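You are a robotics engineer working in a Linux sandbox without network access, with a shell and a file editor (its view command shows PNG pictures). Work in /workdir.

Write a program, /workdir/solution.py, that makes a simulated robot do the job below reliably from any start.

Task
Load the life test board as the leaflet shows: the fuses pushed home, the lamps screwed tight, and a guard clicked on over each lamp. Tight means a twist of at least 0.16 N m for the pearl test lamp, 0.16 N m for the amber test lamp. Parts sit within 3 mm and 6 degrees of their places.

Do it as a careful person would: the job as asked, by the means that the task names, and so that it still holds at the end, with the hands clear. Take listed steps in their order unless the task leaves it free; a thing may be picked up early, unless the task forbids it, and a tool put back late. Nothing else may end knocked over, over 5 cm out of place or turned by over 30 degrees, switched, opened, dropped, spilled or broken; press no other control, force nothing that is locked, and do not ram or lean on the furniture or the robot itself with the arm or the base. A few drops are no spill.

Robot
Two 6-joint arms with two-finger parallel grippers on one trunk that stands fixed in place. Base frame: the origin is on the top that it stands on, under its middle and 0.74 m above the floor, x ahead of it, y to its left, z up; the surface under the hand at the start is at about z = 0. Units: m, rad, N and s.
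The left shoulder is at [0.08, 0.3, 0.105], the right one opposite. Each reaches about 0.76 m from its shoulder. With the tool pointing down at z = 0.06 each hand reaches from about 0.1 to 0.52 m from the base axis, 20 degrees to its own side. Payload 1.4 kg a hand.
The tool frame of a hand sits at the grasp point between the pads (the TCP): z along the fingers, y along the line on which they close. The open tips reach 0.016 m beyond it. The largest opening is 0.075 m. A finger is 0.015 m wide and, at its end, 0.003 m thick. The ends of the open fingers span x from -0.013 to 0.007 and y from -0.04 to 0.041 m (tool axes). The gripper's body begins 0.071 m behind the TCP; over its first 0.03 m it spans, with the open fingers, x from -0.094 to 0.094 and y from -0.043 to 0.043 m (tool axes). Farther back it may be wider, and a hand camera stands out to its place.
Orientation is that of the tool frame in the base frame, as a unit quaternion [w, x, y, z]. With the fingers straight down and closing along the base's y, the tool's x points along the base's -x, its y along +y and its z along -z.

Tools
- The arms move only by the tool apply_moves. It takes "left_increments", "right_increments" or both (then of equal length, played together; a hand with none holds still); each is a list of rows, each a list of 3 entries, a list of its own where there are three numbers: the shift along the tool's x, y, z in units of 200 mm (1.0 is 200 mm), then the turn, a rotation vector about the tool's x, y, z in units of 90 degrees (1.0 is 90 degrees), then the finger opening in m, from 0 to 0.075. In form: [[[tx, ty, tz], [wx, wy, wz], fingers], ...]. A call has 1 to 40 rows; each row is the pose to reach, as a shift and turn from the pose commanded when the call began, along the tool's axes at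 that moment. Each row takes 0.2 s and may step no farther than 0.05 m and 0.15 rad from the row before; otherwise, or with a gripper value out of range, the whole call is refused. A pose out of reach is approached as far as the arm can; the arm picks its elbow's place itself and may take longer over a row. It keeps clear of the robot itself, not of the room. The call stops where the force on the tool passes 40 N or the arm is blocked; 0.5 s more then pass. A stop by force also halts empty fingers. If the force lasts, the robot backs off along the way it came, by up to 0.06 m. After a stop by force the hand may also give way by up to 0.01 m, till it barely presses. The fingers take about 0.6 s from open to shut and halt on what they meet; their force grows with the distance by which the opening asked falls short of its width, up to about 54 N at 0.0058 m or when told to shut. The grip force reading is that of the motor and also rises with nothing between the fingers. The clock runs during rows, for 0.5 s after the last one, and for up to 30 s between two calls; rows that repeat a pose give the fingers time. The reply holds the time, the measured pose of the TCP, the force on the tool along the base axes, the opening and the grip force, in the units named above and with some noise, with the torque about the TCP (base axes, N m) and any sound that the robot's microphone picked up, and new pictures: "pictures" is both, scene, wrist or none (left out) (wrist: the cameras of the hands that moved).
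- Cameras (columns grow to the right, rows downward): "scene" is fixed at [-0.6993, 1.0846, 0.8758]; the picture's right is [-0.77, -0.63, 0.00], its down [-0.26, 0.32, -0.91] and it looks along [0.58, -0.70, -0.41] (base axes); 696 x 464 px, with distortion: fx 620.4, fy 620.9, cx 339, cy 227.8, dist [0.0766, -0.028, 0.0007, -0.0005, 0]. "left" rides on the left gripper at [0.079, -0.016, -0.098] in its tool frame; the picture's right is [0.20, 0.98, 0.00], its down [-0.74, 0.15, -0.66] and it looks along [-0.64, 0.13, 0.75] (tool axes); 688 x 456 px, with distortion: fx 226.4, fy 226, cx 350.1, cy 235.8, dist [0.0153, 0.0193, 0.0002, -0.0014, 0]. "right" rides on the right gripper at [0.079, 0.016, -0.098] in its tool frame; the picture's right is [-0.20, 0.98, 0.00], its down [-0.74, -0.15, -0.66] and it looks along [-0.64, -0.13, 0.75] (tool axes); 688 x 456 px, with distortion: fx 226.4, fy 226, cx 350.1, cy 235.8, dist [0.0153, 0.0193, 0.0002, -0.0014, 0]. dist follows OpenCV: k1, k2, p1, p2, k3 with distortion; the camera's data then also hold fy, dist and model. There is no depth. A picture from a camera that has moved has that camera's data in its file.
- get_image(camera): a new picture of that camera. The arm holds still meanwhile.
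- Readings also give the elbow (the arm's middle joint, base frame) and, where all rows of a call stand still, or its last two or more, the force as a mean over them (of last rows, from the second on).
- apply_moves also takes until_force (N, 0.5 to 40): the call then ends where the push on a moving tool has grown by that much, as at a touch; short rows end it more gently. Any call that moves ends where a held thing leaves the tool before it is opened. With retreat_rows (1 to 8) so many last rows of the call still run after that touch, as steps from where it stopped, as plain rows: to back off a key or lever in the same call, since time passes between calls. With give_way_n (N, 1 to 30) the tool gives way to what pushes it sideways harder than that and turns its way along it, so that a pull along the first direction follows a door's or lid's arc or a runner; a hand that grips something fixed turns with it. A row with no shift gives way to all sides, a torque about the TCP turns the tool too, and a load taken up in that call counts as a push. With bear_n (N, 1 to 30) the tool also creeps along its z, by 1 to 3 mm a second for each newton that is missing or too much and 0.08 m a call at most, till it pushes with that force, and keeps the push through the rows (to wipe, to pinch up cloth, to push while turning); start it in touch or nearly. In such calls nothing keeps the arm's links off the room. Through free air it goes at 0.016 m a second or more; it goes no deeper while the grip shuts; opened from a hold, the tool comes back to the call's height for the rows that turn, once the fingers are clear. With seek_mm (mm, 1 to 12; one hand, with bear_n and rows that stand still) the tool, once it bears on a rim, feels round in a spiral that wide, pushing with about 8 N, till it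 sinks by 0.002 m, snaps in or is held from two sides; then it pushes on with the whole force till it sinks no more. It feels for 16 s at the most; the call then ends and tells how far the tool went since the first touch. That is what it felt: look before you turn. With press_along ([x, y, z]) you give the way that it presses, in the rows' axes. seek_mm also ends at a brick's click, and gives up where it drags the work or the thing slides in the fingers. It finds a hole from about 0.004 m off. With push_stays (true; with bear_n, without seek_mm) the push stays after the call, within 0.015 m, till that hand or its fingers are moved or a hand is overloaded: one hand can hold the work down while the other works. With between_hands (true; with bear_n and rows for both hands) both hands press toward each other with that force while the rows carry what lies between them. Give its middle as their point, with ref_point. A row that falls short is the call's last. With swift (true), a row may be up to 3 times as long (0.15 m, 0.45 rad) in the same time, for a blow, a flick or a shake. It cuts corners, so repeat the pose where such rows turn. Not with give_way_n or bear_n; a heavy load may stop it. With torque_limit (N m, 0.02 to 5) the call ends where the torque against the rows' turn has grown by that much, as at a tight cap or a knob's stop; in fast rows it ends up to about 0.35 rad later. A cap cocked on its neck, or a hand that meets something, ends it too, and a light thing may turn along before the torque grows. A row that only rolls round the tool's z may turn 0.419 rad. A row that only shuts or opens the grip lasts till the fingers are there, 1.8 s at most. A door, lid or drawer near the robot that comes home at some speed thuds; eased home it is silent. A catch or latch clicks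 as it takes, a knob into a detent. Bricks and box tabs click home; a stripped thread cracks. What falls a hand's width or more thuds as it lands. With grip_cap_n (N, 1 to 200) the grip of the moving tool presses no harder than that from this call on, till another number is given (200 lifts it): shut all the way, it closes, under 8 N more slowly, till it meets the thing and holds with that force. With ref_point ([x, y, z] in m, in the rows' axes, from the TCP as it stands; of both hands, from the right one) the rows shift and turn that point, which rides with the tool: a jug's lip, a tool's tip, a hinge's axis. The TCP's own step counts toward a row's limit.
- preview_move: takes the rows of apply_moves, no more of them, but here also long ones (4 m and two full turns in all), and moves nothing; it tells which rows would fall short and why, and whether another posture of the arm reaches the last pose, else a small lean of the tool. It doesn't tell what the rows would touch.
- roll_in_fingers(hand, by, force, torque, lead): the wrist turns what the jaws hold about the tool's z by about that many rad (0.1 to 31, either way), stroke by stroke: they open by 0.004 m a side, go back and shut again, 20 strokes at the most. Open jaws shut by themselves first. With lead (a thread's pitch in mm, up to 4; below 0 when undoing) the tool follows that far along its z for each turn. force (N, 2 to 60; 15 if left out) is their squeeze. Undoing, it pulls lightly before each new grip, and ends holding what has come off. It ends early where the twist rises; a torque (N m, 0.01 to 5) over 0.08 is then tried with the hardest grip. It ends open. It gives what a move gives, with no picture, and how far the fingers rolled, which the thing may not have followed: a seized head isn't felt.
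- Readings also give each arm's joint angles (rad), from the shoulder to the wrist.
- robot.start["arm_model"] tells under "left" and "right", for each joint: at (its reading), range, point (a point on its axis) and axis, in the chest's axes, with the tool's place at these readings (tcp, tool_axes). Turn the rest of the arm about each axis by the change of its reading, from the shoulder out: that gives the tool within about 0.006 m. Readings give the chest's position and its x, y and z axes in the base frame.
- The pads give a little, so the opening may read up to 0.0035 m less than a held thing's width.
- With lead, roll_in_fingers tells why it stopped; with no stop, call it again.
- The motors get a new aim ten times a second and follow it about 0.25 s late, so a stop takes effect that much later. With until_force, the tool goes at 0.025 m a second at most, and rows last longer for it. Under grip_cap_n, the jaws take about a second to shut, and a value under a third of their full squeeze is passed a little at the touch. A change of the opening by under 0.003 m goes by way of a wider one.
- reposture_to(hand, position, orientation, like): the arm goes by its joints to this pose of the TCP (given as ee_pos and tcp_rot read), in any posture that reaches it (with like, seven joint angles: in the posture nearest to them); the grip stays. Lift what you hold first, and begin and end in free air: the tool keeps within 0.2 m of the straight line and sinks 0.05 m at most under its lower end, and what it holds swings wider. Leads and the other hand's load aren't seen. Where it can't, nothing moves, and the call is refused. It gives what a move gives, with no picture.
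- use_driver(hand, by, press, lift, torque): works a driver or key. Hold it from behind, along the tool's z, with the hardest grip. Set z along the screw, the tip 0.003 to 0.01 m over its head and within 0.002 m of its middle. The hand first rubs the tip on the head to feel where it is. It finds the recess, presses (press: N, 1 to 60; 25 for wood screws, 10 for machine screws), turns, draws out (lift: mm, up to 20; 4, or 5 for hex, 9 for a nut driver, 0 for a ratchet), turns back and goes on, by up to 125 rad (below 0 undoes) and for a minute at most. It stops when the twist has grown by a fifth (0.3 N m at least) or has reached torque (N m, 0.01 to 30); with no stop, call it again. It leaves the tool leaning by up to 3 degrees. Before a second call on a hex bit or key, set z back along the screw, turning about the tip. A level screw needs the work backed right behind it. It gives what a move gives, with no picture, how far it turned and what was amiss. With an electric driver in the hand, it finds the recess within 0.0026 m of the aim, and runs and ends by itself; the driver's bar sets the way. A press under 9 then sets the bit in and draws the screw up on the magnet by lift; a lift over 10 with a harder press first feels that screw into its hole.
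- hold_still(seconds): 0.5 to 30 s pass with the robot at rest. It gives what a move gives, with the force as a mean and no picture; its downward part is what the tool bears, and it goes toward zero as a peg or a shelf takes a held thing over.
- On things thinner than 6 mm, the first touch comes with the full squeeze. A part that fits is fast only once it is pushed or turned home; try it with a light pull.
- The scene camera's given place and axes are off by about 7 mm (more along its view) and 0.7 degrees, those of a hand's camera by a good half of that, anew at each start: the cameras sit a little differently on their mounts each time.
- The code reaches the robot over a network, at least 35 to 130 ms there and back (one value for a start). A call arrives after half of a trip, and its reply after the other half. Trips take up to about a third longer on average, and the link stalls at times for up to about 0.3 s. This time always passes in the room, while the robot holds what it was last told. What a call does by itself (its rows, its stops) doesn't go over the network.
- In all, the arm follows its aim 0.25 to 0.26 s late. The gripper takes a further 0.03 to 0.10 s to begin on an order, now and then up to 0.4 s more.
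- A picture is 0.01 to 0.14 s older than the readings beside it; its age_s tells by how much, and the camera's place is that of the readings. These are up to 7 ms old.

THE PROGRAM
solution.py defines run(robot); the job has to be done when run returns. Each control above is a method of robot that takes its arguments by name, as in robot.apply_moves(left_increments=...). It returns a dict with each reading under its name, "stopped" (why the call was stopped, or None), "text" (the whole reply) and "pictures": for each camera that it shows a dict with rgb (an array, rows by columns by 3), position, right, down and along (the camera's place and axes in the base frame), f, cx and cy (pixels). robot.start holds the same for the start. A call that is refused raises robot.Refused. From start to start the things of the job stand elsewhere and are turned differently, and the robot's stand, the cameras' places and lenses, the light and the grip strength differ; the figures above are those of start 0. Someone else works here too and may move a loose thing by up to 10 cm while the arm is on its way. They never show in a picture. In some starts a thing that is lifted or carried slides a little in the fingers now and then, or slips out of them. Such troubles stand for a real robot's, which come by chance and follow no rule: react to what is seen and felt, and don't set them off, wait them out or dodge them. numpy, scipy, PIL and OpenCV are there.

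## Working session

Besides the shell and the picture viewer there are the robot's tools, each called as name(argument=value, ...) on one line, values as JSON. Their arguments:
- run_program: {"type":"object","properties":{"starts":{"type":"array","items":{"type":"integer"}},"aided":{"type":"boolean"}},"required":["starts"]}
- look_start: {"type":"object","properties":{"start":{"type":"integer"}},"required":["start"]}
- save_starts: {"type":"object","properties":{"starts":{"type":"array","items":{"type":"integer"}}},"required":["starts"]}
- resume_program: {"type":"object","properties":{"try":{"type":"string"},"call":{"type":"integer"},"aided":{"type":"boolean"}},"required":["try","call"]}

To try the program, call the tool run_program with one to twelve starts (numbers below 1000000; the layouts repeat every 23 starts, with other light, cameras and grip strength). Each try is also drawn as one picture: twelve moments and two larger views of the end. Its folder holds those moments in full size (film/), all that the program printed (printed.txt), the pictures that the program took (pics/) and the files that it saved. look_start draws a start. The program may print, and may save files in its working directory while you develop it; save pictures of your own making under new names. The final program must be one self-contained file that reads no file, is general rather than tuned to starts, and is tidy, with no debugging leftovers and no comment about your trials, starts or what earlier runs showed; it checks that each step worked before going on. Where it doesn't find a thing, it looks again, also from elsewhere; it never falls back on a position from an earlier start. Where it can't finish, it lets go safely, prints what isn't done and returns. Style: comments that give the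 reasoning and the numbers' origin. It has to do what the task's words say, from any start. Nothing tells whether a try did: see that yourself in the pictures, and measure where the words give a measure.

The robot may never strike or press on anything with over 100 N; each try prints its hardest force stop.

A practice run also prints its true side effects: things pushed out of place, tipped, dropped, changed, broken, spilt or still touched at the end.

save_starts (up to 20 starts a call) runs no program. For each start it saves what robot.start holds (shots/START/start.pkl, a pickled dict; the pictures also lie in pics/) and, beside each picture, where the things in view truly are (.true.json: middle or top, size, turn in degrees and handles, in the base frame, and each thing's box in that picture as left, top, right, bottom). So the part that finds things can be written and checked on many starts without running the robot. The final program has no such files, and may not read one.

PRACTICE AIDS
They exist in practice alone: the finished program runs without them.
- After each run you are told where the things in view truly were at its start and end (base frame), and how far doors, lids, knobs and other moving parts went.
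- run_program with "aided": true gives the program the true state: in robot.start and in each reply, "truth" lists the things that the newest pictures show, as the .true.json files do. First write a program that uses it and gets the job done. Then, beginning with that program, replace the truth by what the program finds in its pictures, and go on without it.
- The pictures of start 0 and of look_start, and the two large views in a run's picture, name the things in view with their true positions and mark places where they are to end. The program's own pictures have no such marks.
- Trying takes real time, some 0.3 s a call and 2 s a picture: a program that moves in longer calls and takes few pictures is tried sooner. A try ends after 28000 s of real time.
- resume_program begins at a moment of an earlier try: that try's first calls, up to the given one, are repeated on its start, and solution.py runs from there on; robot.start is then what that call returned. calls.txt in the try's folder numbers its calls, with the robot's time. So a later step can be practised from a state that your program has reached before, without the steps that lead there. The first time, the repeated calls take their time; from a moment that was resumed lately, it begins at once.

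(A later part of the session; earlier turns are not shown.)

run_program(starts=[116,117,118,119,120,121,122,123,124,125,126,127])

```text
start 116: the program ran to its end; ended at 1673 s after 905 calls; force stops 0; side effects: none; picture: runs/036_start116/film.png
truly, at the start (base frame, m): red fuse middle [0.139, -0.059, 0.023], turned -82.0 degrees; blue fuse middle [0.153, -0.154, 0.023], turned -82.0 degrees; red fuse middle [0.146, -0.106, 0.023], turned -82.0 degrees; red fuse middle [0.159, -0.201, 0.023], turned -82.0 degrees; blue fuse middle [0.132, -0.011, 0.023], turned -82.0 degrees; pearl test lamp middle [0.345, -0.453, 0.049], turned -72.0 degrees; amber test lamp middle [0.251, -0.403, 0.049], turned -72.0 degrees; pearl test lamp middle [0.405, -0.394, 0.049], turned -72.0 degrees; pearl test lamp middle [0.273, -0.476, 0.049], turned -72.0 degrees; amber test lamp middle [0.322, -0.381, 0.049], turned -72.0 degrees; wire guard middle [0.159, 0.269, 0.057], turned -108.0 degrees; wire guard middle [0.106, 0.109, 0.057], turned -64.0 degrees; wire guard middle [0.369, 0.305, 0.057], turned -70.0 degrees; wire guard middle [0.26, 0.269, 0.057], turned -97.0 degrees; lamp holding block middle [0.333, -0.417, 0.012], turned -72.0 degrees; small parts crate middle [0.62, 0.38, 0.045], turned -91.0 degrees
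truly, at the end (base frame, m): red fuse middle [0.264, 0.06, 0.042], turned -90.0 degrees; blue fuse middle [0.264, -0.26, 0.042], turned -90.0 degrees; red fuse middle [0.264, -0.1, 0.042], turned -90.0 degrees; red fuse middle [0.264, -0.18, 0.042], turned -90.0 degrees; blue fuse middle [0.264, -0.02, 0.042], turned -90.0 degrees; pearl test lamp middle [0.324, -0.1, 0.067], turned 168.0 degrees; amber test lamp middle [0.324, -0.02, 0.067], turned -177.0 degrees; pearl test lamp middle [0.324, -0.18, 0.067], turned 153.0 degrees; pearl test lamp middle [0.324, 0.06, 0.067], turned -146.0 degrees; amber test lamp middle [0.324, -0.26, 0.067], turned 138.0 degrees; wire guard middle [0.324, -0.1, 0.079], turned 176.0 degrees; wire guard middle [0.324, -0.26, 0.079], turned -140.0 degrees; wire guard middle [0.324, 0.06, 0.079], turned -115.0 degrees; wire guard middle [0.324, -0.18, 0.079], turned -167.0 degrees; wire guard middle [0.324, -0.02, 0.079], turned -127.0 degrees; lamp holding block middle [0.333, -0.417, 0.012], turned -72.0 degrees
Station 2: the right arm was stopped in row 13 (right hand): the held thing left the tool; the commanded pose is now the measured one.
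Station 2: the blue fuse slipped out of the fingers.
Station 2: the right hand does not get to its place.
Station 2: the blue fuse lies too awkwardly in the hand.
Station 2: the blue fuse lies too awkwardly in the hand.
Station 2: the blue fuse lies too awkwardly in the hand.
Station 2: the blue fuse lies too awkwardly in the hand.
Station 2: the blue fuse lies too awkwardly in the hand.
Station 2: the blue fuse had to be laid aside.
The board is loaded.

start 117: the program ran to its end; ended at 1173 s after 682 calls; force stops 0; side effects: none; picture: runs/036_start117/film.png
truly, at the start (base frame, m): red fuse middle [0.189, 0.377, 0.023], turned -89.0 degrees; blue fuse middle [0.191, 0.281, 0.023], turned -89.0 degrees; red fuse middle [0.19, 0.329, 0.023], turned -89.0 degrees; red fuse middle [0.191, 0.233, 0.023], turned -89.0 degrees; blue fuse middle [0.188, 0.425, 0.023], turned -89.0 degrees; pearl test lamp middle [0.351, -0.083, 0.049], turned -84.0 degrees; amber test lamp middle [0.269, -0.016, 0.049], turned -84.0 degrees; pearl test lamp middle [0.422, -0.037, 0.049], turned -84.0 degrees; pearl test lamp middle [0.277, -0.091, 0.049], turned -84.0 degrees; amber test lamp middle [0.343, -0.007, 0.049], turned -84.0 degrees; wire guard middle [0.098, 0.671, 0.057], turned -78.0 degrees; wire guard middle [0.144, 0.557, 0.057], turned -73.0 degrees; wire guard middle [0.252, 0.687, 0.057], turned -125.0 degrees; wire guard middle [0.227, 0.582, 0.057], turned -89.0 degrees; wire guard middle [0.421, 0.56, 0.057], turned -128.0 degrees; leaflet middle [0.582, 0.377, 0.133], turned -92.0 degrees
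truly, at the end (base frame, m): red fuse middle [0.264, 0.22, 0.042], turned -90.0 degrees; blue fuse middle [0.264, 0.38, 0.042], turned -90.0 degrees; red fuse middle [0.264, 0.3, 0.042], turned -90.0 degrees; red fuse middle [0.264, 0.46, 0.042], turned -90.0 degrees; pearl test lamp middle [0.324, 0.3, 0.067], turned 144.0 degrees; amber test lamp middle [0.324, 0.38, 0.067], turned 145.0 degrees; pearl test lamp middle [0.324, 0.22, 0.067], turned 129.0 degrees; pearl test lamp middle [0.324, 0.46, 0.067], turned -171.0 degrees; amber test lamp middle [0.324, 0.14, 0.067], turned 114.0 degrees; wire guard middle [0.324, 0.3, 0.079], turned -165.0 degrees; wire guard middle [0.324, 0.14, 0.079], turned -175.0 degrees; wire guard middle [0.324, 0.38, 0.079], turned -168.0 degrees; wire guard middle [0.324, 0.22, 0.079], turned -162.0 degrees; wire guard middle [0.324, 0.46, 0.079], turned -126.0 degrees; fuse holding strip middle [0.19, 0.328, 0.009], turned -89.0 degrees
The board is loaded.

start 118: the program ran to its end; ended at 1293 s after 737 calls; force stops 0; side effects: none; picture: runs/036_start118/film.png
truly, at the start (base frame, m): red fuse middle [0.15, -0.074, 0.023], turned -74.0 degrees; blue fuse middle [0.176, -0.166, 0.023], turned -74.0 degrees; red fuse middle [0.163, -0.12, 0.023], turned -74.0 degrees; red fuse middle [0.189, -0.213, 0.023], turned -74.0 degrees; blue fuse middle [0.137, -0.028, 0.023], turned -74.0 degrees; pearl test lamp middle [0.395, -0.582, 0.049], turned -56.0 degrees; amber test lamp middle [0.29, -0.562, 0.049], turned -56.0 degrees; pearl test lamp middle [0.435, -0.508, 0.049], turned -56.0 degrees; pearl test lamp middle [0.333, -0.624, 0.049], turned -56.0 degrees; amber test lamp middle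 [0.352, -0.519, 0.049], turned -56.0 degrees; wire guard middle [0.115, 0.094, 0.057], turned -82.0 degrees; wire guard middle [0.225, 0.055, 0.057], turned -89.0 degrees; wire guard middle [0.227, 0.202, 0.057], turned -65.0 degrees; wire guard middle [0.428, 0.018, 0.057], turned -94.0 degrees; wire guard middle [0.417, 0.108, 0.057], turned -81.0 degrees; small parts crate middle [0.62, 0.28, 0.045], turned -91.0 degrees
truly, at the end (base frame, m): red fuse middle [0.264, -0.04, 0.042], turned -90.0 degrees; blue fuse middle [0.264, -0.36, 0.042], turned -90.0 degrees; red fuse middle [0.264, -0.28, 0.042], turned -90.0 degrees; red fuse middle [0.264, -0.2, 0.042], turned -90.0 degrees; blue fuse middle [0.264, -0.12, 0.042], turned -90.0 degrees; pearl test lamp middle [0.324, -0.28, 0.067], turned 159.0 degrees; amber test lamp middle [0.324, -0.12, 0.067], turned -156.0 degrees; pearl test lamp middle [0.324, -0.04, 0.067], turned -155.0 degrees; pearl test lamp middle [0.324, -0.2, 0.067], turned -172.0 degrees; amber test lamp middle [0.324, -0.36, 0.067], turned 143.0 degrees; wire guard middle [0.324, -0.28, 0.079], turned -167.0 degrees; wire guard middle [0.324, -0.36, 0.079], turned -160.0 degrees; wire guard middle [0.324, -0.04, 0.079], turned -61.0 degrees; wire guard middle [0.324, -0.2, 0.079], turned -120.0 degrees; wire guard middle [0.324, -0.12, 0.079], turned -92.0 degrees; lamp holding block middle [0.373, -0.551, 0.012], turned -56.0 degrees
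The board is loaded.

start 119: the program ran to its end; ended at 1577 s after 898 calls; force stops 0; side effects: none; picture: runs/036_start119/film.png
truly, at the start (base frame, m): red fuse middle [0.157, 0.078, 0.023], turned -87.0 degrees; blue fuse middle [0.162, -0.018, 0.023], turned -87.0 degrees; red fuse middle [0.159, 0.03, 0.023], turned -87.0 degrees; blue fuse middle [0.154, 0.126, 0.023], turned -87.0 degrees; pearl test lamp middle [0.434, -0.256, 0.049], turned -70.0 degrees; amber test lamp middle [0.338, -0.21, 0.049], turned -70.0 degrees; pearl test lamp middle [0.492, -0.195, 0.049], turned -70.0 degrees; pearl test lamp middle [0.363, -0.281, 0.049], turned -70.0 degrees; amber test lamp middle [0.408, -0.184, 0.049], turned -70.0 degrees; wire guard middle [0.108, 0.461, 0.057], turned -110.0 degrees; wire guard middle [0.171, 0.277, 0.057], turned -63.0 degrees; wire guard middle [0.234, 0.461, 0.057], turned -102.0 degrees; wire guard middle [0.293, 0.372, 0.057], turned -68.0 degrees; wire guard middle [0.386, 0.412, 0.057], turned -111.0 degrees; lamp holding block middle [0.421, -0.22, 0.012], turned -70.0 degrees; leaflet middle [0.606, 0.172, 0.133], turned -82.0 degrees
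truly, at the end (base frame, m): red fuse middle [0.264, 0.1, 0.042], turned -90.0 degrees; blue fuse middle [0.264, -0.06, 0.042], turned 90.0 degrees; red fuse middle [0.264, 0.02, 0.042], turned -90.0 degrees; red fuse middle [0.264, 0.26, 0.042], turned -90.0 degrees; blue fuse middle [0.264, 0.18, 0.042], turned -90.0 degrees; pearl test lamp middle [0.324, 0.02, 0.067], turned 149.0 degrees; amber test lamp middle [0.324, 0.18, 0.067], turned 152.0 degrees; pearl test lamp middle [0.324, 0.1, 0.067], turned 151.0 degrees; pearl test lamp middle [0.324, 0.26, 0.067], turned 174.0 degrees; amber test lamp middle [0.324, -0.06, 0.067], turned 136.0 degrees; wire guard middle [0.324, 0.1, 0.079], turned 112.0 degrees; wire guard middle [0.324, 0.26, 0.079], turned -113.0 degrees; wire guard middle [0.324, 0.02, 0.079], turned 165.0 degrees; wire guard middle [0.324, -0.06, 0.079], turned -147.0 degrees; wire guard middle [0.324, 0.18, 0.079], turned -160.0 degrees
Station 5: the right arm was stopped in row 11 (right hand): the held thing left the tool; the commanded pose is now the measured one.
Station 5: the blue fuse slipped out of the fingers.
The board is loaded.

start 120: the program ran to its end; ended at 1521 s after 831 calls; force stops 0; side effects: none; picture: runs/036_start120/film.png
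truly, at the start (base frame, m): red fuse middle [0.193, 0.015, 0.023], turned -89.0 degrees; blue fuse middle [0.195, -0.081, 0.023], turned -89.0 degrees; red fuse middle [0.194, -0.033, 0.023], turned -89.0 degrees; red fuse middle [0.196, -0.129, 0.023], turned -89.0 degrees; blue fuse middle [0.192, 0.063, 0.023], turned -89.0 degrees; pearl test lamp middle [0.356, -0.386, 0.049], turned -96.0 degrees; amber test lamp middle [0.289, -0.303, 0.049], turned -96.0 degrees; pearl test lamp middle [0.435, -0.355, 0.049], turned -96.0 degrees; pearl test lamp middle [0.282, -0.378, 0.049], turned -96.0 degrees; amber test lamp middle [0.364, -0.31, 0.049], turned -96.0 degrees; wire guard middle [0.148, 0.389, 0.057], turned -110.0 degrees; wire guard middle [0.135, 0.14, 0.057], turned -109.0 degrees; wire guard middle [0.39, 0.405, 0.057], turned -91.0 degrees; wire guard middle [0.202, 0.241, 0.057], turned -66.0 degrees; wire guard middle [0.372, 0.295, 0.057], turned -83.0 degrees; lamp holding block middle [0.36, -0.348, 0.012], turned -96.0 degrees
truly, at the end (base frame, m): red fuse middle [0.264, 0.16, 0.042], turned -90.0 degrees; blue fuse middle [0.264, -0.16, 0.042], turned -90.0 degrees; red fuse middle [0.264, 0.0, 0.042], turned -90.0 degrees; red fuse middle [0.264, -0.08, 0.042], turned -90.0 degrees; blue fuse middle [0.264, 0.08, 0.042], turned -90.0 degrees; pearl test lamp middle [0.324, 0.0, 0.067], turned 143.0 degrees; amber test lamp middle [0.324, 0.08, 0.067], turned 143.0 degrees; pearl test lamp middle [0.324, -0.08, 0.067], turned 128.0 degrees; pearl test lamp middle [0.324, 0.16, 0.067], turned 158.0 degrees; amber test lamp middle [0.324, -0.16, 0.067], turned 114.0 degrees; wire guard middle [0.324, 0.0, 0.079], turned -155.0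 degrees; wire guard middle [0.324, -0.16, 0.079], turned -155.0 degrees; wire guard middle [0.324, -0.08, 0.079], turned 176.0 degrees; wire guard middle [0.324, 0.08, 0.079], turned -127.0 degrees; wire guard middle [0.324, 0.16, 0.079], turned -114.0 degrees; lamp holding block middle [0.36, -0.348, 0.012], turned -96.0 degrees
Station 3: another part has been moved, and may now stand in the way.
The board is loaded.

start 121: the program ran to its end; ended at 1351 s after 771 calls; force stops 0; side effects: none; picture: runs/036_start121/film.png
truly, at the start (base frame, m): red fuse middle [0.166, 0.115, 0.023], turned -91.0 degrees; blue fuse middle [0.164, 0.019, 0.023], turned -91.0 degrees; red fuse middle [0.165, 0.067, 0.023], turned -91.0 degrees; red fuse middle [0.163, -0.029, 0.023], turned -91.0 degrees; blue fuse middle [0.167, 0.163, 0.023], turned -91.0 degrees; pearl test lamp middle [0.268, -0.243, 0.049], turned -76.0 degrees; amber test lamp middle [0.177, -0.187, 0.049], turned -76.0 degrees; pearl test lamp middle [0.332, -0.188, 0.049], turned -76.0 degrees; amber test lamp middle [0.25, -0.169, 0.049], turned -76.0 degrees; wire guard middle [0.111, 0.441, 0.057], turned -65.0 degrees; wire guard middle [0.175, 0.334, 0.057], turned -78.0 degrees; wire guard middle [0.281, 0.532, 0.057], turned -68.0 degrees; wire guard middle [0.295, 0.42, 0.057], turned -111.0 degrees; wire guard middle [0.433, 0.491, 0.057], turned -108.0 degrees; lamp holding block middle [0.259, -0.206, 0.012], turned -76.0 degrees; leaflet middle [0.489, 0.21, 0.133], turned -89.0 degrees
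truly, at the end (base frame, m): red fuse middle [0.264, 0.31, 0.042], turned -90.0 degrees; blue fuse middle [0.264, -0.01, 0.042], turned -90.0 degrees; red fuse middle [0.264, 0.15, 0.042], turned -90.0 degrees; red fuse middle [0.264, 0.07, 0.042], turned -90.0 degrees; blue fuse middle [0.264, 0.23, 0.042], turned -90.0 degrees; pearl test lamp middle [0.324, 0.15, 0.067], turned 165.0 degrees; amber test lamp middle [0.324, 0.23, 0.067], turned 149.0 degrees; pearl test lamp middle [0.324, 0.31, 0.067], turned 179.0 degrees; pearl test lamp middle [0.324, 0.07, 0.067], turned -134.0 degrees; amber test lamp middle [0.324, -0.01, 0.067], turned 119.0 degrees; wire guard middle [0.324, 0.15, 0.079], turned -111.0 degrees; wire guard middle [0.324, 0.31, 0.079], turned -32.0 degrees; wire guard middle [0.324, 0.07, 0.079], turned -157.0 degrees; wire guard middle [0.324, -0.01, 0.079], turned 176.0 degrees; wire guard middle [0.324, 0.23, 0.079], turned -153.0 degrees; lamp holding block middle [0.259, -0.206, 0.012], turned -76.0 degrees
The board is loaded.

start 122: the program ran to its end; ended at 1350 s after 775 calls; force stops 0; side effects: none; picture: runs/036_start122/film.png
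truly, at the start (base frame, m): red fuse middle [0.154, 0.121, 0.023], turned -109.0 degrees; blue fuse middle [0.123, 0.03, 0.023], turned -109.0 degrees; red fuse middle [0.138, 0.076, 0.023], turned -109.0 degrees; red fuse middle [0.107, -0.015, 0.023], turned -109.0 degrees; pearl test lamp middle [0.441, -0.265, 0.049], turned -71.0 degrees; amber test lamp middle [0.345, -0.219, 0.049], turned -71.0 degrees; pearl test lamp middle [0.499, -0.205, 0.049], turned -71.0 degrees; pearl test lamp middle [0.371, -0.29, 0.049], turned -71.0 degrees; amber test lamp middle [0.416, -0.194, 0.049], turned -71.0 degrees; wire guard middle [0.138, 0.472, 0.057], turned -62.0 degrees; wire guard middle [0.189, 0.305, 0.057], turned -103.0 degrees; wire guard middle [0.244, 0.479, 0.057], turned -84.0 degrees; wire guard middle [0.272, 0.36, 0.057], turned -95.0 degrees; wire guard middle [0.361, 0.438, 0.057], turned -83.0 degrees; lamp holding block middle [0.429, -0.23, 0.012], turned -71.0 degrees; leaflet middle [0.541, 0.184, 0.133], turned -91.0 degrees
truly, at the end (base frame, m): red fuse middle [0.264, 0.26, 0.042], turned -90.0 degrees; blue fuse middle [0.264, -0.06, 0.042], turned -90.0 degrees; red fuse middle [0.264, 0.02, 0.042], turned -90.0 degrees; blue fuse middle [0.264, 0.18, 0.042], turned -90.0 degrees; pearl test lamp middle [0.324, 0.1, 0.067], turned 155.0 degrees; amber test lamp middle [0.324, 0.18, 0.067], turned 155.0 degrees; pearl test lamp middle [0.324, 0.02, 0.067], turned 139.0 degrees; pearl test lamp middle [0.324, 0.26, 0.067], turned -130.0 degrees; amber test lamp middle [0.324, -0.06, 0.067], turned 139.0 degrees; wire guard middle [0.324, 0.02, 0.079], turned 178.0 degrees; wire guard middle [0.324, 0.26, 0.079], turned -45.0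 degrees; wire guard middle [0.324, -0.06, 0.079], turned -175.0 degrees; wire guard middle [0.324, 0.1, 0.079], turned -141.0 degrees; wire guard middle [0.324, 0.18, 0.079], turned -141.0 degrees
The board is loaded.

start 123: the program ran to its end; ended at 1286 s after 726 calls; force stops 0; side effects: none; picture: runs/036_start123/film.png
truly, at the start (base frame, m): red fuse middle [0.18, -0.064, 0.023], turned -91.0 degrees; blue fuse middle [0.178, -0.16, 0.023], turned -91.0 degrees; red fuse middle [0.179, -0.112, 0.023], turned -91.0 degrees; red fuse middle [0.177, -0.208, 0.023], turned -91.0 degrees; blue fuse middle [0.181, -0.016, 0.023], turned -91.0 degrees; pearl test lamp middle [0.319, -0.555, 0.049], turned -90.0 degrees; amber test lamp middle [0.243, -0.479, 0.049], turned -90.0 degrees; pearl test lamp middle [0.394, -0.516, 0.049], turned -90.0 degrees; pearl test lamp middle [0.244, -0.555, 0.049], turned -90.0 degrees; amber test lamp middle [0.318, -0.479, 0.049], turned -90.0 degrees; wire guard middle [0.106, 0.158, 0.057], turned -74.0 degrees; wire guard middle [0.14, 0.069, 0.057], turned -83.0 degrees; wire guard middle [0.309, 0.064, 0.057], turned -92.0 degrees; wire guard middle [0.444, 0.134, 0.057], turned -122.0 degrees; lamp holding block middle [0.319, -0.517, 0.012], turned -90.0 degrees; small parts crate middle [0.62, 0.28, 0.045], turned -91.0 degrees
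truly, at the end (base frame, m): red fuse middle [0.264, -0.04, 0.042], turned -90.0 degrees; blue fuse middle [0.264, -0.36, 0.042], turned -90.0 degrees; red fuse middle [0.264, -0.28, 0.042], turned -90.0 degrees; red fuse middle [0.264, -0.2, 0.042], turned -90.0 degrees; blue fuse middle [0.264, -0.12, 0.042], turned -90.0 degrees; pearl test lamp middle [0.324, -0.2, 0.067], turned 89.0 degrees; amber test lamp middle [0.324, -0.12, 0.067], turned 164.0 degrees; pearl test lamp middle [0.324, -0.28, 0.067], turned 119.0 degrees; pearl test lamp middle [0.324, -0.04, 0.067], turned -179.0 degrees; amber test lamp middle [0.324, -0.36, 0.067], turned 104.0 degrees; wire guard middle [0.324, -0.2, 0.079], turned -151.0 degrees; wire guard middle [0.324, -0.36, 0.079], turned -175.0 degrees; wire guard middle [0.324, -0.12, 0.079], turned -85.0 degrees; wire guard middle [0.324, -0.28, 0.079], turned -137.0 degrees; wire guard middle [0.324, -0.04, 0.079], turned -153.0 degrees; lamp holding block middle [0.319, -0.517, 0.012], turned -90.0 degrees
Station 3: the right hand does not get to its place.
The board is loaded.

start 124: the program ran to its end; ended at 1210 s after 700 calls; force stops 0; side effects: none; picture: runs/036_start124/film.png
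truly, at the start (base frame, m): red fuse middle [0.16, -0.089, 0.023], turned -93.0 degrees; blue fuse middle [0.156, -0.185, 0.023], turned -93.0 degrees; red fuse middle [0.158, -0.137, 0.023], turned -93.0 degrees; red fuse middle [0.153, -0.233, 0.023], turned -93.0 degrees; blue fuse middle [0.163, -0.041, 0.023], turned -93.0 degrees; pearl test lamp middle [0.198, -0.559, 0.049], turned -114.0 degrees; amber test lamp middle [0.161, -0.459, 0.049], turned -114.0 degrees; pearl test lamp middle [0.282, -0.555, 0.049], turned -114.0 degrees; pearl test lamp middle [0.13, -0.528, 0.049], turned -114.0 degrees; amber test lamp middle [0.23, -0.489, 0.049], turned -114.0 degrees; wire guard middle [0.117, 0.13, 0.057], turned -55.0 degrees; wire guard middle [0.161, 0.036, 0.057], turned -93.0 degrees; wire guard middle [0.252, 0.208, 0.057], turned -84.0 degrees; wire guard middle [0.245, 0.093, 0.057], turned -78.0 degrees; wire guard middle [0.463, 0.139, 0.057], turned -83.0 degrees; leaflet middle [0.523, -0.15, 0.133], turned -87.0 degrees
truly, at the end (base frame, m): red fuse middle [0.264, -0.04, 0.042], turned -90.0 degrees; blue fuse middle [0.264, -0.12, 0.042], turned -90.0 degrees; red fuse middle [0.264, -0.28, 0.042], turned -90.0 degrees; red fuse middle [0.264, -0.2, 0.042], turned -90.0 degrees; blue fuse middle [0.264, -0.36, 0.042], turned -90.0 degrees; pearl test lamp middle [0.324, -0.2, 0.067], turned 156.0 degrees; amber test lamp middle [0.324, -0.12, 0.067], turned 157.0 degrees; pearl test lamp middle [0.324, -0.28, 0.067], turned 126.0 degrees; pearl test lamp middle [0.324, -0.04, 0.067], turned 172.0 degrees; amber test lamp middle [0.324, -0.36, 0.067], turned 97.0 degrees; wire guard middle [0.324, -0.28, 0.079], turned -144.0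 degrees; wire guard middle [0.324, -0.36, 0.079], turned 178.0 degrees; wire guard middle [0.324, -0.04, 0.079], turned -98.0 degrees; wire guard middle [0.324, -0.2, 0.079], turned -122.0 degrees; wire guard middle [0.324, -0.12, 0.079], turned -128.0 degrees; lamp holding block middle [0.214, -0.524, 0.012], turned -114.0 degrees
The board is loaded.

start 125: the program ran to its end; ended at 1264 s after 718 calls; force stops 0; side effects: none; picture: runs/036_start125/film.png
truly, at the start (base frame, m): red fuse middle [0.175, -0.081, 0.023], turned -104.0 degrees; blue fuse middle [0.152, -0.174, 0.023], turned -104.0 degrees; red fuse middle [0.164, -0.127, 0.023], turned -104.0 degrees; red fuse middle [0.141, -0.221, 0.023], turned -104.0 degrees; blue fuse middle [0.187, -0.034, 0.023], turned -104.0 degrees; pearl test lamp middle [0.392, -0.552, 0.049], turned -91.0 degrees; amber test lamp middle [0.319, -0.475, 0.049], turned -91.0 degrees; pearl test lamp middle [0.468, -0.515, 0.049], turned -91.0 degrees; pearl test lamp middle [0.317, -0.551, 0.049], turned -91.0 degrees; amber test lamp middle [0.394, -0.476, 0.049], turned -91.0 degrees; wire guard middle [0.172, 0.189, 0.057], turned -93.0 degrees; wire guard middle [0.113, 0.057, 0.057], turned -61.0 degrees; wire guard middle [0.208, 0.108, 0.057], turned -88.0 degrees; wire guard middle [0.306, 0.089, 0.057], turned -79.0 degrees; wire guard middle [0.447, 0.119, 0.057], turned -73.0 degrees; small parts crate middle [0.62, 0.28, 0.045], turned -91.0 degrees
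truly, at the end (base frame, m): red fuse middle [0.264, -0.04, 0.042], turned -90.0 degrees; blue fuse middle [0.264, -0.36, 0.042], turned -90.0 degrees; red fuse middle [0.264, -0.28, 0.042], turned -90.0 degrees; red fuse middle [0.264, -0.2, 0.042], turned -90.0 degrees; blue fuse middle [0.264, -0.12, 0.042], turned -90.0 degrees; pearl test lamp middle [0.324, -0.2, 0.067], turned 147.0 degrees; amber test lamp middle [0.324, -0.36, 0.067], turned 102.0 degrees; pearl test lamp middle [0.324, -0.28, 0.067], turned 117.0 degrees; pearl test lamp middle [0.324, -0.04, 0.067], turned -168.0 degrees; amber test lamp middle [0.324, -0.12, 0.067], turned 162.0 degrees; wire guard middle [0.324, -0.12, 0.079], turned -142.0 degrees; wire guard middle [0.324, -0.36, 0.079], turned -154.0 degrees; wire guard middle [0.324, -0.28, 0.079], turned -165.0 degrees; wire guard middle [0.324, -0.2, 0.079], turned -126.0 degrees; wire guard middle [0.324, -0.04, 0.079], turned -90.0 degrees; lamp holding block middle [0.393, -0.514, 0.012], turned -91.0 degrees
The board is loaded.

start 126: the program ran to its end; ended at 1382 s after 814 calls; force stops 0; side effects: none; picture: runs/036_start126/film.png
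truly, at the start (base frame, m): blue fuse middle [0.151, 0.084, 0.023], turned -104.0 degrees; red fuse middle [0.139, 0.038, 0.023], turned -104.0 degrees; blue fuse middle [0.185, 0.224, 0.023], turned -104.0 degrees; pearl test lamp middle [0.264, -0.222, 0.049], turned -118.0 degrees; amber test lamp middle [0.234, -0.12, 0.049], turned -118.0 degrees; pearl test lamp middle [0.348, -0.224, 0.049], turned -118.0 degrees; pearl test lamp middle [0.198, -0.187, 0.049], turned -118.0 degrees; amber test lamp middle [0.3, -0.155, 0.049], turned -118.0 degrees; wire guard middle [0.109, 0.444, 0.057], turned -77.0 degrees; wire guard middle [0.183, 0.343, 0.057], turned -99.0 degrees; wire guard middle [0.209, 0.516, 0.057], turned -77.0 degrees; wire guard middle [0.297, 0.466, 0.057], turned -76.0 degrees; wire guard middle [0.381, 0.444, 0.057], turned -84.0 degrees; leaflet middle [0.553, 0.257, 0.133], turned -84.0 degrees; lamp holding block middle [0.282, -0.189, 0.012], turned -118.0 degrees; fuse holding strip middle [0.162, 0.131, 0.009], turned -104.0 degrees
truly, at the end (base frame, m): red fuse middle [0.264, 0.07, 0.042], turned -90.0 degrees; blue fuse middle [0.264, -0.01, 0.042], turned -90.0 degrees; red fuse middle [0.264, 0.31, 0.042], turned -90.0 degrees; red fuse middle [0.264, 0.15, 0.042], turned -90.0 degrees; blue fuse middle [0.264, 0.23, 0.042], turned -90.0 degrees; pearl test lamp middle [0.324, 0.07, 0.067], turned 108.0 degrees; amber test lamp middle [0.324, 0.23, 0.067], turned 122.0 degrees; pearl test lamp middle [0.324, 0.15, 0.067], turned 107.0 degrees; pearl test lamp middle [0.324, 0.31, 0.067], turned 137.0 degrees; amber test lamp middle [0.324, -0.01, 0.067], turned 77.0 degrees; wire guard middle [0.324, 0.15, 0.079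], turned -152.0 degrees; wire guard middle [0.324, 0.31, 0.079], turned -54.0 degrees; wire guard middle [0.324, -0.01, 0.079], turned 163.0 degrees; wire guard middle [0.324, 0.07, 0.079], turned -150.0 degrees; wire guard middle [0.324, 0.23, 0.079], turned -131.0 degrees; lamp holding block middle [0.282, -0.189, 0.012], turned -118.0 degrees
Station 2: the left arm was stopped in row 10 (left hand): the held thing left the tool; the commanded pose is now the measured one.
Station 2: the guard slipped out of the fingers.
The board is loaded.

start 127: the program ran to its end; ended at 1242 s after 735 calls; force stops 0; side effects: none; picture: runs/036_start127/film.png
truly, at the start (base frame, m): red fuse middle [0.17, -0.059, 0.023], turned -80.0 degrees; blue fuse middle [0.187, -0.153, 0.023], turned -80.0 degrees; red fuse middle [0.179, -0.106, 0.023], turned -80.0 degrees; red fuse middle [0.196, -0.2, 0.023], turned -80.0 degrees; blue fuse middle [0.162, -0.011, 0.023], turned -80.0 degrees; pearl test lamp middle [0.248, -0.559, 0.049], turned -114.0 degrees; amber test lamp middle [0.211, -0.459, 0.049], turned -114.0 degrees; pearl test lamp middle [0.332, -0.555, 0.049], turned -114.0 degrees; amber test lamp middle [0.279, -0.49, 0.049], turned -114.0 degrees; wire guard middle [0.133, 0.086, 0.057], turned -85.0 degrees; wire guard middle [0.22, 0.1, 0.057], turned -87.0 degrees; wire guard middle [0.293, 0.191, 0.057], turned -99.0 degrees; wire guard middle [0.3, 0.089, 0.057], turned -87.0 degrees; wire guard middle [0.381, 0.095, 0.057], turned -81.0 degrees; small parts crate middle [0.62, 0.28, 0.045], turned -91.0 degrees; leaflet middle [0.555, -0.075, 0.133], turned -89.0 degrees
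truly, at the end (base frame, m): red fuse middle [0.264, -0.04, 0.042], turned -90.0 degrees; blue fuse middle [0.264, -0.36, 0.042], turned -90.0 degrees; red fuse middle [0.264, -0.2, 0.042], turned -90.0 degrees; red fuse middle [0.264, -0.28, 0.042], turned -90.0 degrees; blue fuse middle [0.264, -0.12, 0.042], turned -90.0 degrees; pearl test lamp middle [0.324, -0.2, 0.067], turned 125.0 degrees; amber test lamp middle [0.324, -0.12, 0.067], turned 143.0 degrees; pearl test lamp middle [0.324, -0.28, 0.067], turned 112.0 degrees; pearl test lamp middle [0.324, -0.04, 0.067], turned 172.0 degrees; amber test lamp middle [0.324, -0.36, 0.067], turned 82.0 degrees; wire guard middle [0.324, -0.36, 0.079], turned -175.0 degrees; wire guard middle [0.324, -0.28, 0.079], turned -162.0 degrees; wire guard middle [0.324, -0.04, 0.079], turned -127.0 degrees; wire guard middle [0.324, -0.2, 0.079], turned -117.0 degrees; wire guard middle [0.324, -0.12, 0.079], turned -96.0 degrees; lamp holding block middle [0.264, -0.525, 0.012], turned -114.0 degrees
Station 1: the guard is not where it was.
The board is loaded.
```

```bash
cd /workdir && python3 dev/final.py >/dev/null && sed -n 1,450p solution.py
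```

```text
"""Loads the life test board as its leaflet shows: first the fuses, then the lamps, then the guards.

The fingers lie millimetres and degrees from where the motors read them, which is more than a fuse's
pins allow. So the board serves as a calibration target: each picture of a hand's camera that shows
it corrects that arm's model. A part is found from afar, measured from close by, and measured again
in the fingers before it goes in. A fuse or guard counts as home when it clicks or withstands a
light pull, and a lamp as tight when the wrist feels the twist. A step that fails is tried again in
another way, and a part that has been moved or dropped is searched for.

The sections build on each other: geometry, pictures, the board, the parts, the arms, keeping clear,
what is known of the bench, who takes what, and the job.
"""

import re
from collections import namedtuple
from itertools import product

import cv2
import numpy as np
from scipy.ndimage import gaussian_filter1d
from scipy.optimize import linear_sum_assignment
from scipy.sparse.csgraph import dijkstra
from scipy.spatial.transform import Rotation

# ---------------------------------------------------------------- geometry
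# A pose is a 4 x 4 matrix. Lengths are in m and angles in rad.

DEG = np.pi / 180
UP = np.array([0.0, 0.0, 1.0])
HANDS = ("left", "right")


def rot(vector):
    return cv2.Rodrigues(np.asarray(vector, float))[0]


def rotvec(matrix):
    return Rotation.from_matrix(matrix[:3, :3]).as_rotvec()


def pose(rotation=None, position=None):
    T = np.eye(4)
    if rotation is not None:
        T[:3, :3] = rotation[:3, :3]
    if position is not None:
        T[:3, 3] = position
    return T


def shift(x, y, z):
    """A shift as a pose; arrays give a stack of poses."""
    position = np.stack(np.broadcast_arrays(x, y, z), -1)
    T = np.tile(np.eye(4), position.shape[:-1] + (1, 1))
    T[..., :3, 3] = position
    return T


def turn(axis, angle):
    """A turn about the axis "x", "y" or "z" as a pose; an array gives a stack of poses."""
    i, j = {"x": (1, 2), "y": (2, 0), "z": (0, 1)}[axis]
    T = np.tile(np.eye(4), np.shape(angle) + (1, 1))
    T[..., i, i] = T[..., j, j] = np.cos(angle)
    T[..., j, i] = np.sin(angle)
    T[..., i, j] = -T[..., j, i]
    return T


def about(point, T):
    """The motion T with its turn taken about a point."""
    return shift(*point) @ T @ shift(*-np.asarray(point))


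def twist(x):
    """Pose from three shifts and a rotation vector."""
    return pose(rot(x[3:6]), x[:3])


def inv(T):
    return pose(T[:3, :3].T, -T[:3, :3].T @ T[:3, 3])


def apply(T, points):
    """Points moved by a pose, or by each of a stack of poses."""
    points = np.asarray(points, float)
    position = T[..., None, :3, 3] if points.ndim > 1 else T[..., :3, 3]
    return points @ np.swapaxes(T[..., :3, :3], -1, -2) + position


def norm(v):
    return np.linalg.norm(v, axis=-1)


def unit(v):
    return v / (np.linalg.norm(v, axis=-1, keepdims=True) + 1e-12)


def yaw_of(T):
    """Turn about the vertical, read from the y axis: it is level in parts and tool alike."""
    return np.arctan2(-T[0, 1], T[1, 1])


def tilt_of(T):
    return np.arccos(np.clip(T[2, 2], -1, 1))


def nearest_rotation(matrix):
    u, _, vt = np.linalg.svd(matrix)
    return u @ vt


def difference(A, B):
    """Shift and rotation vector that lead from pose B to pose A, in their common frame."""
    return np.r_[A[:3, 3] - B[:3, 3], rotvec(A[:3, :3] @ B[:3, :3].T)]


def moved(T, d):
    """The inverse of difference."""
    return pose(rot(d[3:]) @ T[:3, :3], T[:3, 3] + d[:3])


def solid(T, z_low, z_high, half_x=0.0, half_y=0.0, radius=0.0):
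    """For keeping clear, a body is a few solids: boxes (pose, half sizes) rounded off by a radius."""
    return T @ shift(0, 0, (z_low + z_high) / 2), np.array([half_x, half_y, (z_high - z_low) / 2]), radius


def spread_of(shift_spread, turn_spread):
    """The covariance of a pose from its standard deviations."""
    return np.diag(np.repeat([shift_spread, turn_spread], 3) ** 2)


def jacobian(function, x, step=1e-6):
    y = function(x)
    return y, np.stack([(function(x + step * e) - y) / step for e in np.eye(len(x))], -1)


# ---------------------------------------------------------------- pictures
# Things are measured by laying the edges of a model over a picture. An edge point is a row of
# twelve numbers: its place, its tangent, the direction that leads out across it, and the mix of
# R, G and B that falls in that direction.

BRIGHT = np.array([0.33, 0.34, 0.33])
DARK = -BRIGHT
REDDISH = np.array([1.0, -1.0, 0.0])
BLUISH = np.array([0.0, -1.0, 1.0])
ANY_STEP = np.zeros(3)     # for shiny metal, which may be lighter or darker than its background


class Picture:
    """A picture of a hand's camera, with its lens and pose."""

    def __init__(self, data):
        self.rgb = np.asarray(data["rgb"], np.float32)
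        self.height, self.width = self.rgb.shape[:2]
        self.focal = np.array([data["f"], data.get("fy", data["f"])], float)
        self.centre = np.array([data["cx"], data["cy"]], float)
        self.dist = np.array(data.get("dist", np.zeros(5)), float)
        axes = np.c_[data["right"], data["down"], data["along"]]
        self.pose = pose(nearest_rotation(axes), data["position"])   # by the motors, till the arm corrects it
        self.hidden = np.zeros((self.height, self.width), np.uint8)  # covered by the gripper
        self.hidden_between = self.hidden.copy()                     # the same for a thing between the fingers

    def pixels(self, points):
        """Pixels of points given in the camera's frame."""
        z = np.maximum(points[..., 2], 1e-3)
        x, y = points[..., 0] / z, points[..., 1] / z
        x, y = np.clip(x, -9, 9), np.clip(y, -9, 9)
        r2 = np.minimum(x * x + y * y, 6)    # the lens formula holds only near the picture
        k1, k2, p1, p2, k3 = self.dist
        gain = 1 + r2 * (k1 + r2 * (k2 + r2 * k3))
        u = x * gain + 2 * p1 * x * y + p2 * (r2 + 2 * x * x)
        v = y * gain + p1 * (r2 + 2 * y * y) + 2 * p2 * x * y
        return np.stack([u, v], -1) * self.focal + self.centre

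    def project(self, points):
        return self.pixels(apply(inv(self.pose), points))

    def free(self, pixels, hidden=None):
        """Which pixels are in the picture and not covered."""
        hidden = self.hidden if hidden is None else hidden
        u, v = pixels[..., 0], pixels[..., 1]
        inside = (u > 3) & (u < self.width - 4) & (v > 3) & (v < self.height - 4)
        rows = np.clip(v + 0.5, 0, self.height - 1).astype(int)
        columns = np.clip(u + 0.5, 0, self.width - 1).astype(int)
        return inside & (hidden[rows, columns] == 0)

    def sample(self, pixels, image=None):
        image = self.rgb if image is None else image
        grid = np.asarray(pixels, np.float32)
        if grid.ndim == 2:
            return self.sample(grid[None], image)[0]
        return cv2.remap(image, grid[..., 0], grid[..., 1], cv2.INTER_LINEAR,
                         borderMode=cv2.BORDER_REPLICATE)

    def cover(self, mask, points, margin=3):
        """Mark the outline of a convex body (points in the camera's frame) in a mask."""
        points = points[points[:, 2] > 0.01]
        if len(points) > 2:
            hull = cv2.convexHull(np.round(self.pixels(points)).astype(np.int32))
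            cv2.fillConvexPoly(mask, hull, 1)
            if margin:
                cv2.polylines(mask, [hull], True, 1, 2 * margin)


def is_colour(rgb, name):
    """Colour classes by ratios, wide enough for shade, glare and the cameras' colour casts."""
    red, green, blue = np.moveaxis(rgb, -1, 0)
    if name == "red":
        return (red > np.minimum(1.8 * green + 10, green + 80)) & (blue > 0.6 * green)
    if name == "blue":
        return (blue > 1.2 * green + 8) & (blue > 1.4 * red + 8)
    if name == "amber":
        return (red > 1.12 * green + 5) & (green > 1.45 * blue + 5)
    if name == "pearl":
        return (rgb.min(-1) > 0.68 * rgb.max(-1)) & (green > 125)
    if name == "green":
        return (green > 1.3 * red + 15) & (green > blue)
    return (rgb.max(-1) < 110) & (np.abs(green - red) < 30)     # black


def top_view(picture, z, cell):
    """The picture laid on the level z of the bench within reach: places, colours, which are seen."""
    x, y = np.meshgrid(np.arange(0.0, 0.62, cell), np.arange(-0.8, 0.85, cell), indexing="ij")
    places = np.stack([x, y, np.full_like(x, z)], -1)
    local = apply(inv(picture.pose), places)
    pixels = picture.pixels(local)
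    return places, picture.sample(pixels), picture.free(pixels) & (local[..., 2] > 0.02)


def peaks(score, count, radius, least):
    """The highest cells of a map that reach a least value, at least radius cells apart."""
    score, found = score.copy(), []
    for _ in range(count):
        i, j = np.unravel_index(score.argmax(), score.shape)
        if score[i, j] < least:
            break
        found.append((float(score[i, j]), i, j))
        cv2.circle(score, (int(j), int(i)), radius, -1e9, -1)
    return found


def line_edge(a, b, outward, colour, count, trim=0.12):
    a, b = np.asarray(a, float), np.asarray(b, float)
    t = np.linspace(trim, 1 - trim, count)[:, None]
    return np.c_[a + t * (b - a), np.tile(np.r_[unit(b - a), outward, colour], (count, 1))]


def arc_edge(centre, radius, colour, count, middle=0.0, half=np.pi):
    """Points of a level circle within half of the bearing middle."""
    a = middle + half * (2 * (np.arange(count) + 0.5) / count - 1)
    out = np.c_[np.cos(a), np.sin(a), 0 * a]
    return np.c_[np.asarray(centre) + radius * out, np.cross(UP, out), out, np.tile(colour, (count, 1))]


def crease_edge(eye, points, tangent, a, b, colour, grazing=0.0):
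    """A crease between faces with the normals a and b is an outline where just one faces the eye."""
    edges, sight = np.hstack(np.broadcast_arrays(points, tangent, a + b, colour)), unit(eye - points)
    return edges[((sight * a).sum(1) > grazing) != ((sight * b).sum(1) > grazing)]


def rim_edge(eye, radius, z, up, out, colour, count):
    """Outline at the upper or lower (up: 1, -1), outer or inner (out: 1, -1) rim of a tube."""
    arc = arc_edge(z * UP, radius, colour, count)
    return crease_edge(eye, arc[:, :3], arc[:, 3:6], up * UP, out * arc[:, 6:9], colour)


def cone_edge(eye, low, high, colour, count):
    """Outline on both flanks of a cone about the z axis between two (radius, z)."""
    radius, z = np.tile(np.linspace(low, high, 2 * count + 1)[1::2].T, 2)
    slope = (high[0] - low[0]) / (high[1] - low[1])
    cosine = (radius - slope * (z - eye[2])) / (norm(eye[:2]) + 1e-9)
    a = np.arctan2(eye[1], eye[0]) + np.repeat([1, -1], count) * np.arccos(np.clip(cosine, -1, 1))
    out = np.c_[np.cos(a), np.sin(a), 0 * a]
    points, normal = radius[:, None] * out + z[:, None] * UP, unit(out - slope * UP)
    edges = np.hstack(np.broadcast_arrays(points, unit(np.cross(normal, points - eye)), normal, colour))
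    return edges[np.abs(cosine) < 0.95]


def ball_edge(eye, centre, radius, colour, count):
    towards, sine = unit(eye - centre), min(radius / norm(eye - centre), 0.99)
    u, a = unit(np.cross(towards, [0.01, 0.02, 1])), np.arange(count)[:, None] * 2 * np.pi / count
    normal = sine * towards + np.sqrt(1 - sine ** 2) * (u * np.cos(a) + np.cross(towards, u) * np.sin(a))
    return np.hstack(np.broadcast_arrays(centre + radius * normal, unit(np.cross(normal, towards)), normal, colour))


def find_edges(picture, edges, T, reach, hidden):
    """Search across each model edge (T: model to camera) for the step in colour that it makes.

    Gives which points are in view, which of them were found, where, and the edges' normals.
    """
    points = apply(T, edges[:, :3])
    at = picture.pixels(points)
    along = unit(picture.pixels(points + 1e-4 * edges[:, 3:6] @ T[:3, :3].T) - at)
    out = picture.pixels(points + 1e-4 * edges[:, 6:9] @ T[:3, :3].T) - at
    normal = np.c_[along[:, 1], -along[:, 0]]
    normal *= np.sign((normal * out).sum(1))[:, None]
    steps = np.arange(-reach - 2, reach + 2.01, 0.5)
    line = at[:, None] + steps[None, :, None] * normal[:, None]
    profile = sum(picture.sample(line + k * along[:, None]) for k in (-0.8, 0, 0.8)) / 3
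    slope, colour = -2 * gaussian_filter1d(profile, 1.4, axis=1, order=1), edges[:, None, 9:12]
    fall = np.where(colour.any(2), (slope * colour).sum(2), np.abs(slope).mean(2))
    inner = fall[:, 1:-1]
    peak = (inner >= fall[:, :-2]) & (inner > fall[:, 2:]) & (np.abs(steps[1:-1]) <= reach)
    # Steps under 3 grey levels a pixel are grain; of the others, near and strong ones win.
    score = np.sqrt(np.where(peak & (inner > 3), inner, 0)) * np.exp(-0.5 * (steps[1:-1] / reach) ** 2)
    i, j = np.arange(len(edges)), score.argmax(1) + 1
    a, b, c = fall[i, j - 1], fall[i, j], fall[i, j + 1]
    offset = steps[j] + np.clip(0.25 * (a - c) / np.minimum(a - 2 * b + c, -1e-6), -0.5, 0.5)
    visible = (points[:, 2] > 0.02) & picture.free(at, hidden)
    return visible, visible & (score.max(1) > 0), at + offset[:, None] * normal, normal


class Fit:
    """Fits the parameters x of a model's pose, place(x) in the camera's frame, to a picture.

    edges_of(eye) gives the model's edges as seen from that point of its own frame. spread is
    how far x is expected to lie from zero: standard deviations or a covariance matrix.
    """

    def __init__(self, picture, edges_of, place, spread, reaches=(8, 5, 3, 2), start=None, hidden=None):
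        spread = np.asarray(spread, float)
        prior = np.diag(spread ** -2.0) if spread.ndim == 1 else np.linalg.inv(spread)
        x = np.zeros(len(spread)) if start is None else np.array(start, float)
        information = prior
        for reach in reaches:
            edges = edges_of(inv(place(x))[:3, 3])
            _, found, at, normal = find_edges(picture, edges, place(x), reach, hidden)
            points, at, normal = edges[found, :3], at[found], normal[found]
            if len(points) < 4:
                break
            miss, J = jacobian(lambda v: ((picture.pixels(apply(place(v), points)) - at) * normal).sum(1), x)
            step = np.zeros(len(x))
            for width in np.array([1.0, 0.6, 0.4, 0.3, 0.25]) * reach:
                # Blur and glare move an edge by some 0.7 px; strays count less and less.
                weight = 1 / (1 + ((miss + J @ step) / width) ** 2) ** 2 / 0.7 ** 2
                information = J.T @ (J * weight[:, None]) + prior
                step = -np.linalg.solve(information, J.T @ (weight * miss) + prior @ x)
            x = x + step
        self.x, self.pose, self.covariance = x, place(x), np.linalg.inv(information)
        self.information = information - prior
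        self.edges = edges_of(inv(self.pose)[:3, 3])
        self.visible, found, at, normal = find_edges(picture, self.edges, self.pose, 2, hidden)
        miss = ((picture.pixels(apply(self.pose, self.edges[:, :3])) - at) * normal).sum(1)
        self.matched = found & (np.abs(miss) < 0.9)
        self.count = int(self.matched.sum())
        self.share = self.count / max(int(self.visible.sum()), 1)
        self.score = self.count * self.share - 0.5 * x @ prior @ x


# ---------------------------------------------------------------- the board
# Its frame lies on the bench under its middle, x from the fuse bases to the lamp holders and
# y towards station 1. The sizes are measured in hand camera pictures taken from many sides.

BOARD_HALF = (0.065, 0.210)
BOARD_TOP = 0.022
STATION_Y = (0.16, 0.08, 0.0, -0.08, -0.16)
STATIONS = range(len(STATION_Y))
BASE_X, BASE_HALF, BASE_TOP = -0.036, 0.018, BOARD_TOP + 0.014     # fuse bases
PIN_Y, HOLE_RADIUS = 0.0095, 0.0026
HOLDER_X, HOLDER_RADIUS, HOLDER_TOP = 0.024, 0.0192, BOARD_TOP + 0.0273   # lamp holders
BORE_RADIUS, BORE_TOP = 0.0142, BOARD_TOP + 0.024
FLANGE_RADIUS, FLANGE_TOP = 0.0257, BOARD_TOP + 0.005


def board_edges(eye, fused=(), lamped=(), guarded=()):
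    """The board's edges, without those that the parts at the named stations cover."""
    edges = []
    w, l = BOARD_HALF
    for s in (1, -1):
        for a, b, out, count in (([s * w, -l], [s * w, l], [s, 0, 0], 40),
                                 ([-w, s * l], [w, s * l], [0, s, 0], 14)):
            # The brown top meets either the green mat or the board's own shaded side.
            facing = np.dot(eye[:2] - a, out[:2])
            if facing < 0 or facing > 0.04:
                colour = REDDISH if facing < 0 else np.array([0.9, -0.3, 0.0])
                edges.append(line_edge(a + [BOARD_TOP], b + [BOARD_TOP], out, colour, count, 0.03))
    for station, y in enumerate(STATION_Y):
        top = np.array([BASE_X, y, BASE_TOP])
        for out in np.array([[1, 0, 0], [-1, 0, 0], [0, 1, 0], [0, -1, 0]]):
            middle, side = top + BASE_HALF * out, BASE_HALF * np.array([-out[1], out[0], 0])
            edges.append(line_edge(middle - side, middle + side, out, BRIGHT, 6))
        if station not in fused:
            edges += [arc_edge(top + [0, s * PIN_Y, 0], HOLE_RADIUS, DARK, 8) for s in (1, -1)]
        away = np.arctan2(y - eye[1], HOLDER_X - eye[0])
        if station not in guarded:
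            edges.append(arc_edge([HOLDER_X, y, HOLDER_TOP], HOLDER_RADIUS, BRIGHT, 24))
            edges.append(arc_edge([HOLDER_X, y, FLANGE_TOP], FLANGE_RADIUS, BRIGHT, 12, away + np.pi, 1.7))
        if station not in lamped:
            edges.append(arc_edge([HOLDER_X, y, BORE_TOP], BORE_RADIUS, [0, 0, -1], 12, away, 1.5))
    return np.vstack(edges)


def board_guesses(picture, cell=0.004):
    """Likely board poses: a brown slab on green with two rows of pale spots."""
    places, rgb, seen = top_view(picture, BOARD_TOP + 0.006, cell)
    red, green, blue = np.moveaxis(rgb, -1, 0)
    mat = seen & is_colour(rgb, "green")
    brown = seen & (red > 1.10 * green + 3) & (red < 2.1 * green) & (blue > 0.55 * green)
    pale = seen & ~mat & ~brown & (green > 120)
    u, v = np.meshgrid(*[np.arange(-n, n + 1) * cell for n in (40, 64)], indexing="ij")
    guesses = []
    for yaw in np.arange(-24, 25, 4) * DEG:
        x, y = u * np.cos(yaw) + v * np.sin(yaw), v * np.cos(yaw) - u * np.sin(yaw)
        beyond = np.maximum(np.abs(x) - BOARD_HALF[0], np.abs(y) - BOARD_HALF[1])
        aside = np.abs(y[..., None] - STATION_Y).min(-1)
        base = (aside < BASE_HALF) & (np.abs(x - BASE_X) < BASE_HALF)
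        holder = np.hypot(aside, x - HOLDER_X) < FLANGE_RADIUS
        slab, border = (beyond < 0) * 1.0, ((beyond > 0) & (beyond < 0.02)) * 1.0
        bare = slab * ~(base | holder)
        kernels = ((brown, bare - 1.5 * base - holder - border), (mat, 0.5 * border - slab),
                   (pale, base + 0.5 * holder - 0.5 * bare))
        score = sum(cv2.filter2D(kind.astype(np.float32), -1, kernel, borderType=cv2.BORDER_CONSTANT)
                    for kind, kernel in kernels)
        guesses += [(value, places[i, j], yaw) for value, i, j in peaks(score, 3, 10, 250)]
    kept = []
    for _, place, yaw in sorted(guesses, key=lambda g: -g[0]):
        if all(norm(place[:2] - T[:2, 3]) > 0.04 for T in kept):
            kept.append(shift(place[0], place[1], 0) @ turn("z", yaw))
    return kept[:3]


def find_board(picture):
    """Best fit of the board in a picture whose pose is known only roughly, or None."""
    fits = []
    for guess in board_guesses(picture):
        centre = inv(picture.pose) @ guess
        # The hand may lean by some degrees from its reading, so several leans are tried.
        for lean in ((0, 0), (4, 0), (-4, 0), (0, 4), (0, -4)):
            fits.append(Fit(picture, board_edges, lambda x: centre @ twist(x), [0.02] * 3 + [0.1] * 3,
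                            (12, 10, 8, 6, 4, 3, 2), start=np.r_[0, 0, 0, np.array(lean) * DEG, 0]))
            if fits[-1].share > 0.85:
                break
    return max(fits, key=lambda f: f.score, default=None)


def find_leaflet(places, paper, cell):
    """The leaflet's solids: 0.42 by 0.33 m, it leans back by 36 degrees from the paper's near edge."""
    u, v = np.meshgrid(*[np.arange(-n, n + 1) * cell for n in (18, 50)], indexing="ij")
    guesses = []
    for yaw in np.arange(-18, 19, 3) * DEG:
        x, y = u * np.cos(yaw) + v * np.sin(yaw), v * np.cos(yaw) - u * np.sin(yaw)
        kernel = (np.abs(x) < 0.04) * np.where((x > 0) & (np.abs(y) < 0.21 + x / 2), 1.0, -1.0)
        score = cv2.filter2D(paper.astype(np.float32), -1, kernel / (kernel > 0).sum(), borderType=cv2.BORDER_CONSTANT)
        guesses += [(value, shift(*places[i, j]) @ turn("z", yaw)) for value, i, j in peaks(score, 1, 1, 0.4)]
    return [solid(T @ turn("y", 36 * DEG), 0, 0.33, 0, 0.21) for _, T in sorted(guesses, key=lambda g: -g[0])[:1]]


# ---------------------------------------------------------------- the parts
# A part's frame lies at its foot, with z up its axis. Sizes are fitted to close-up pictures.

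DOWN = turn("y", np.pi)    # fingers straight down, closing along y, the camera on the robot's side
```

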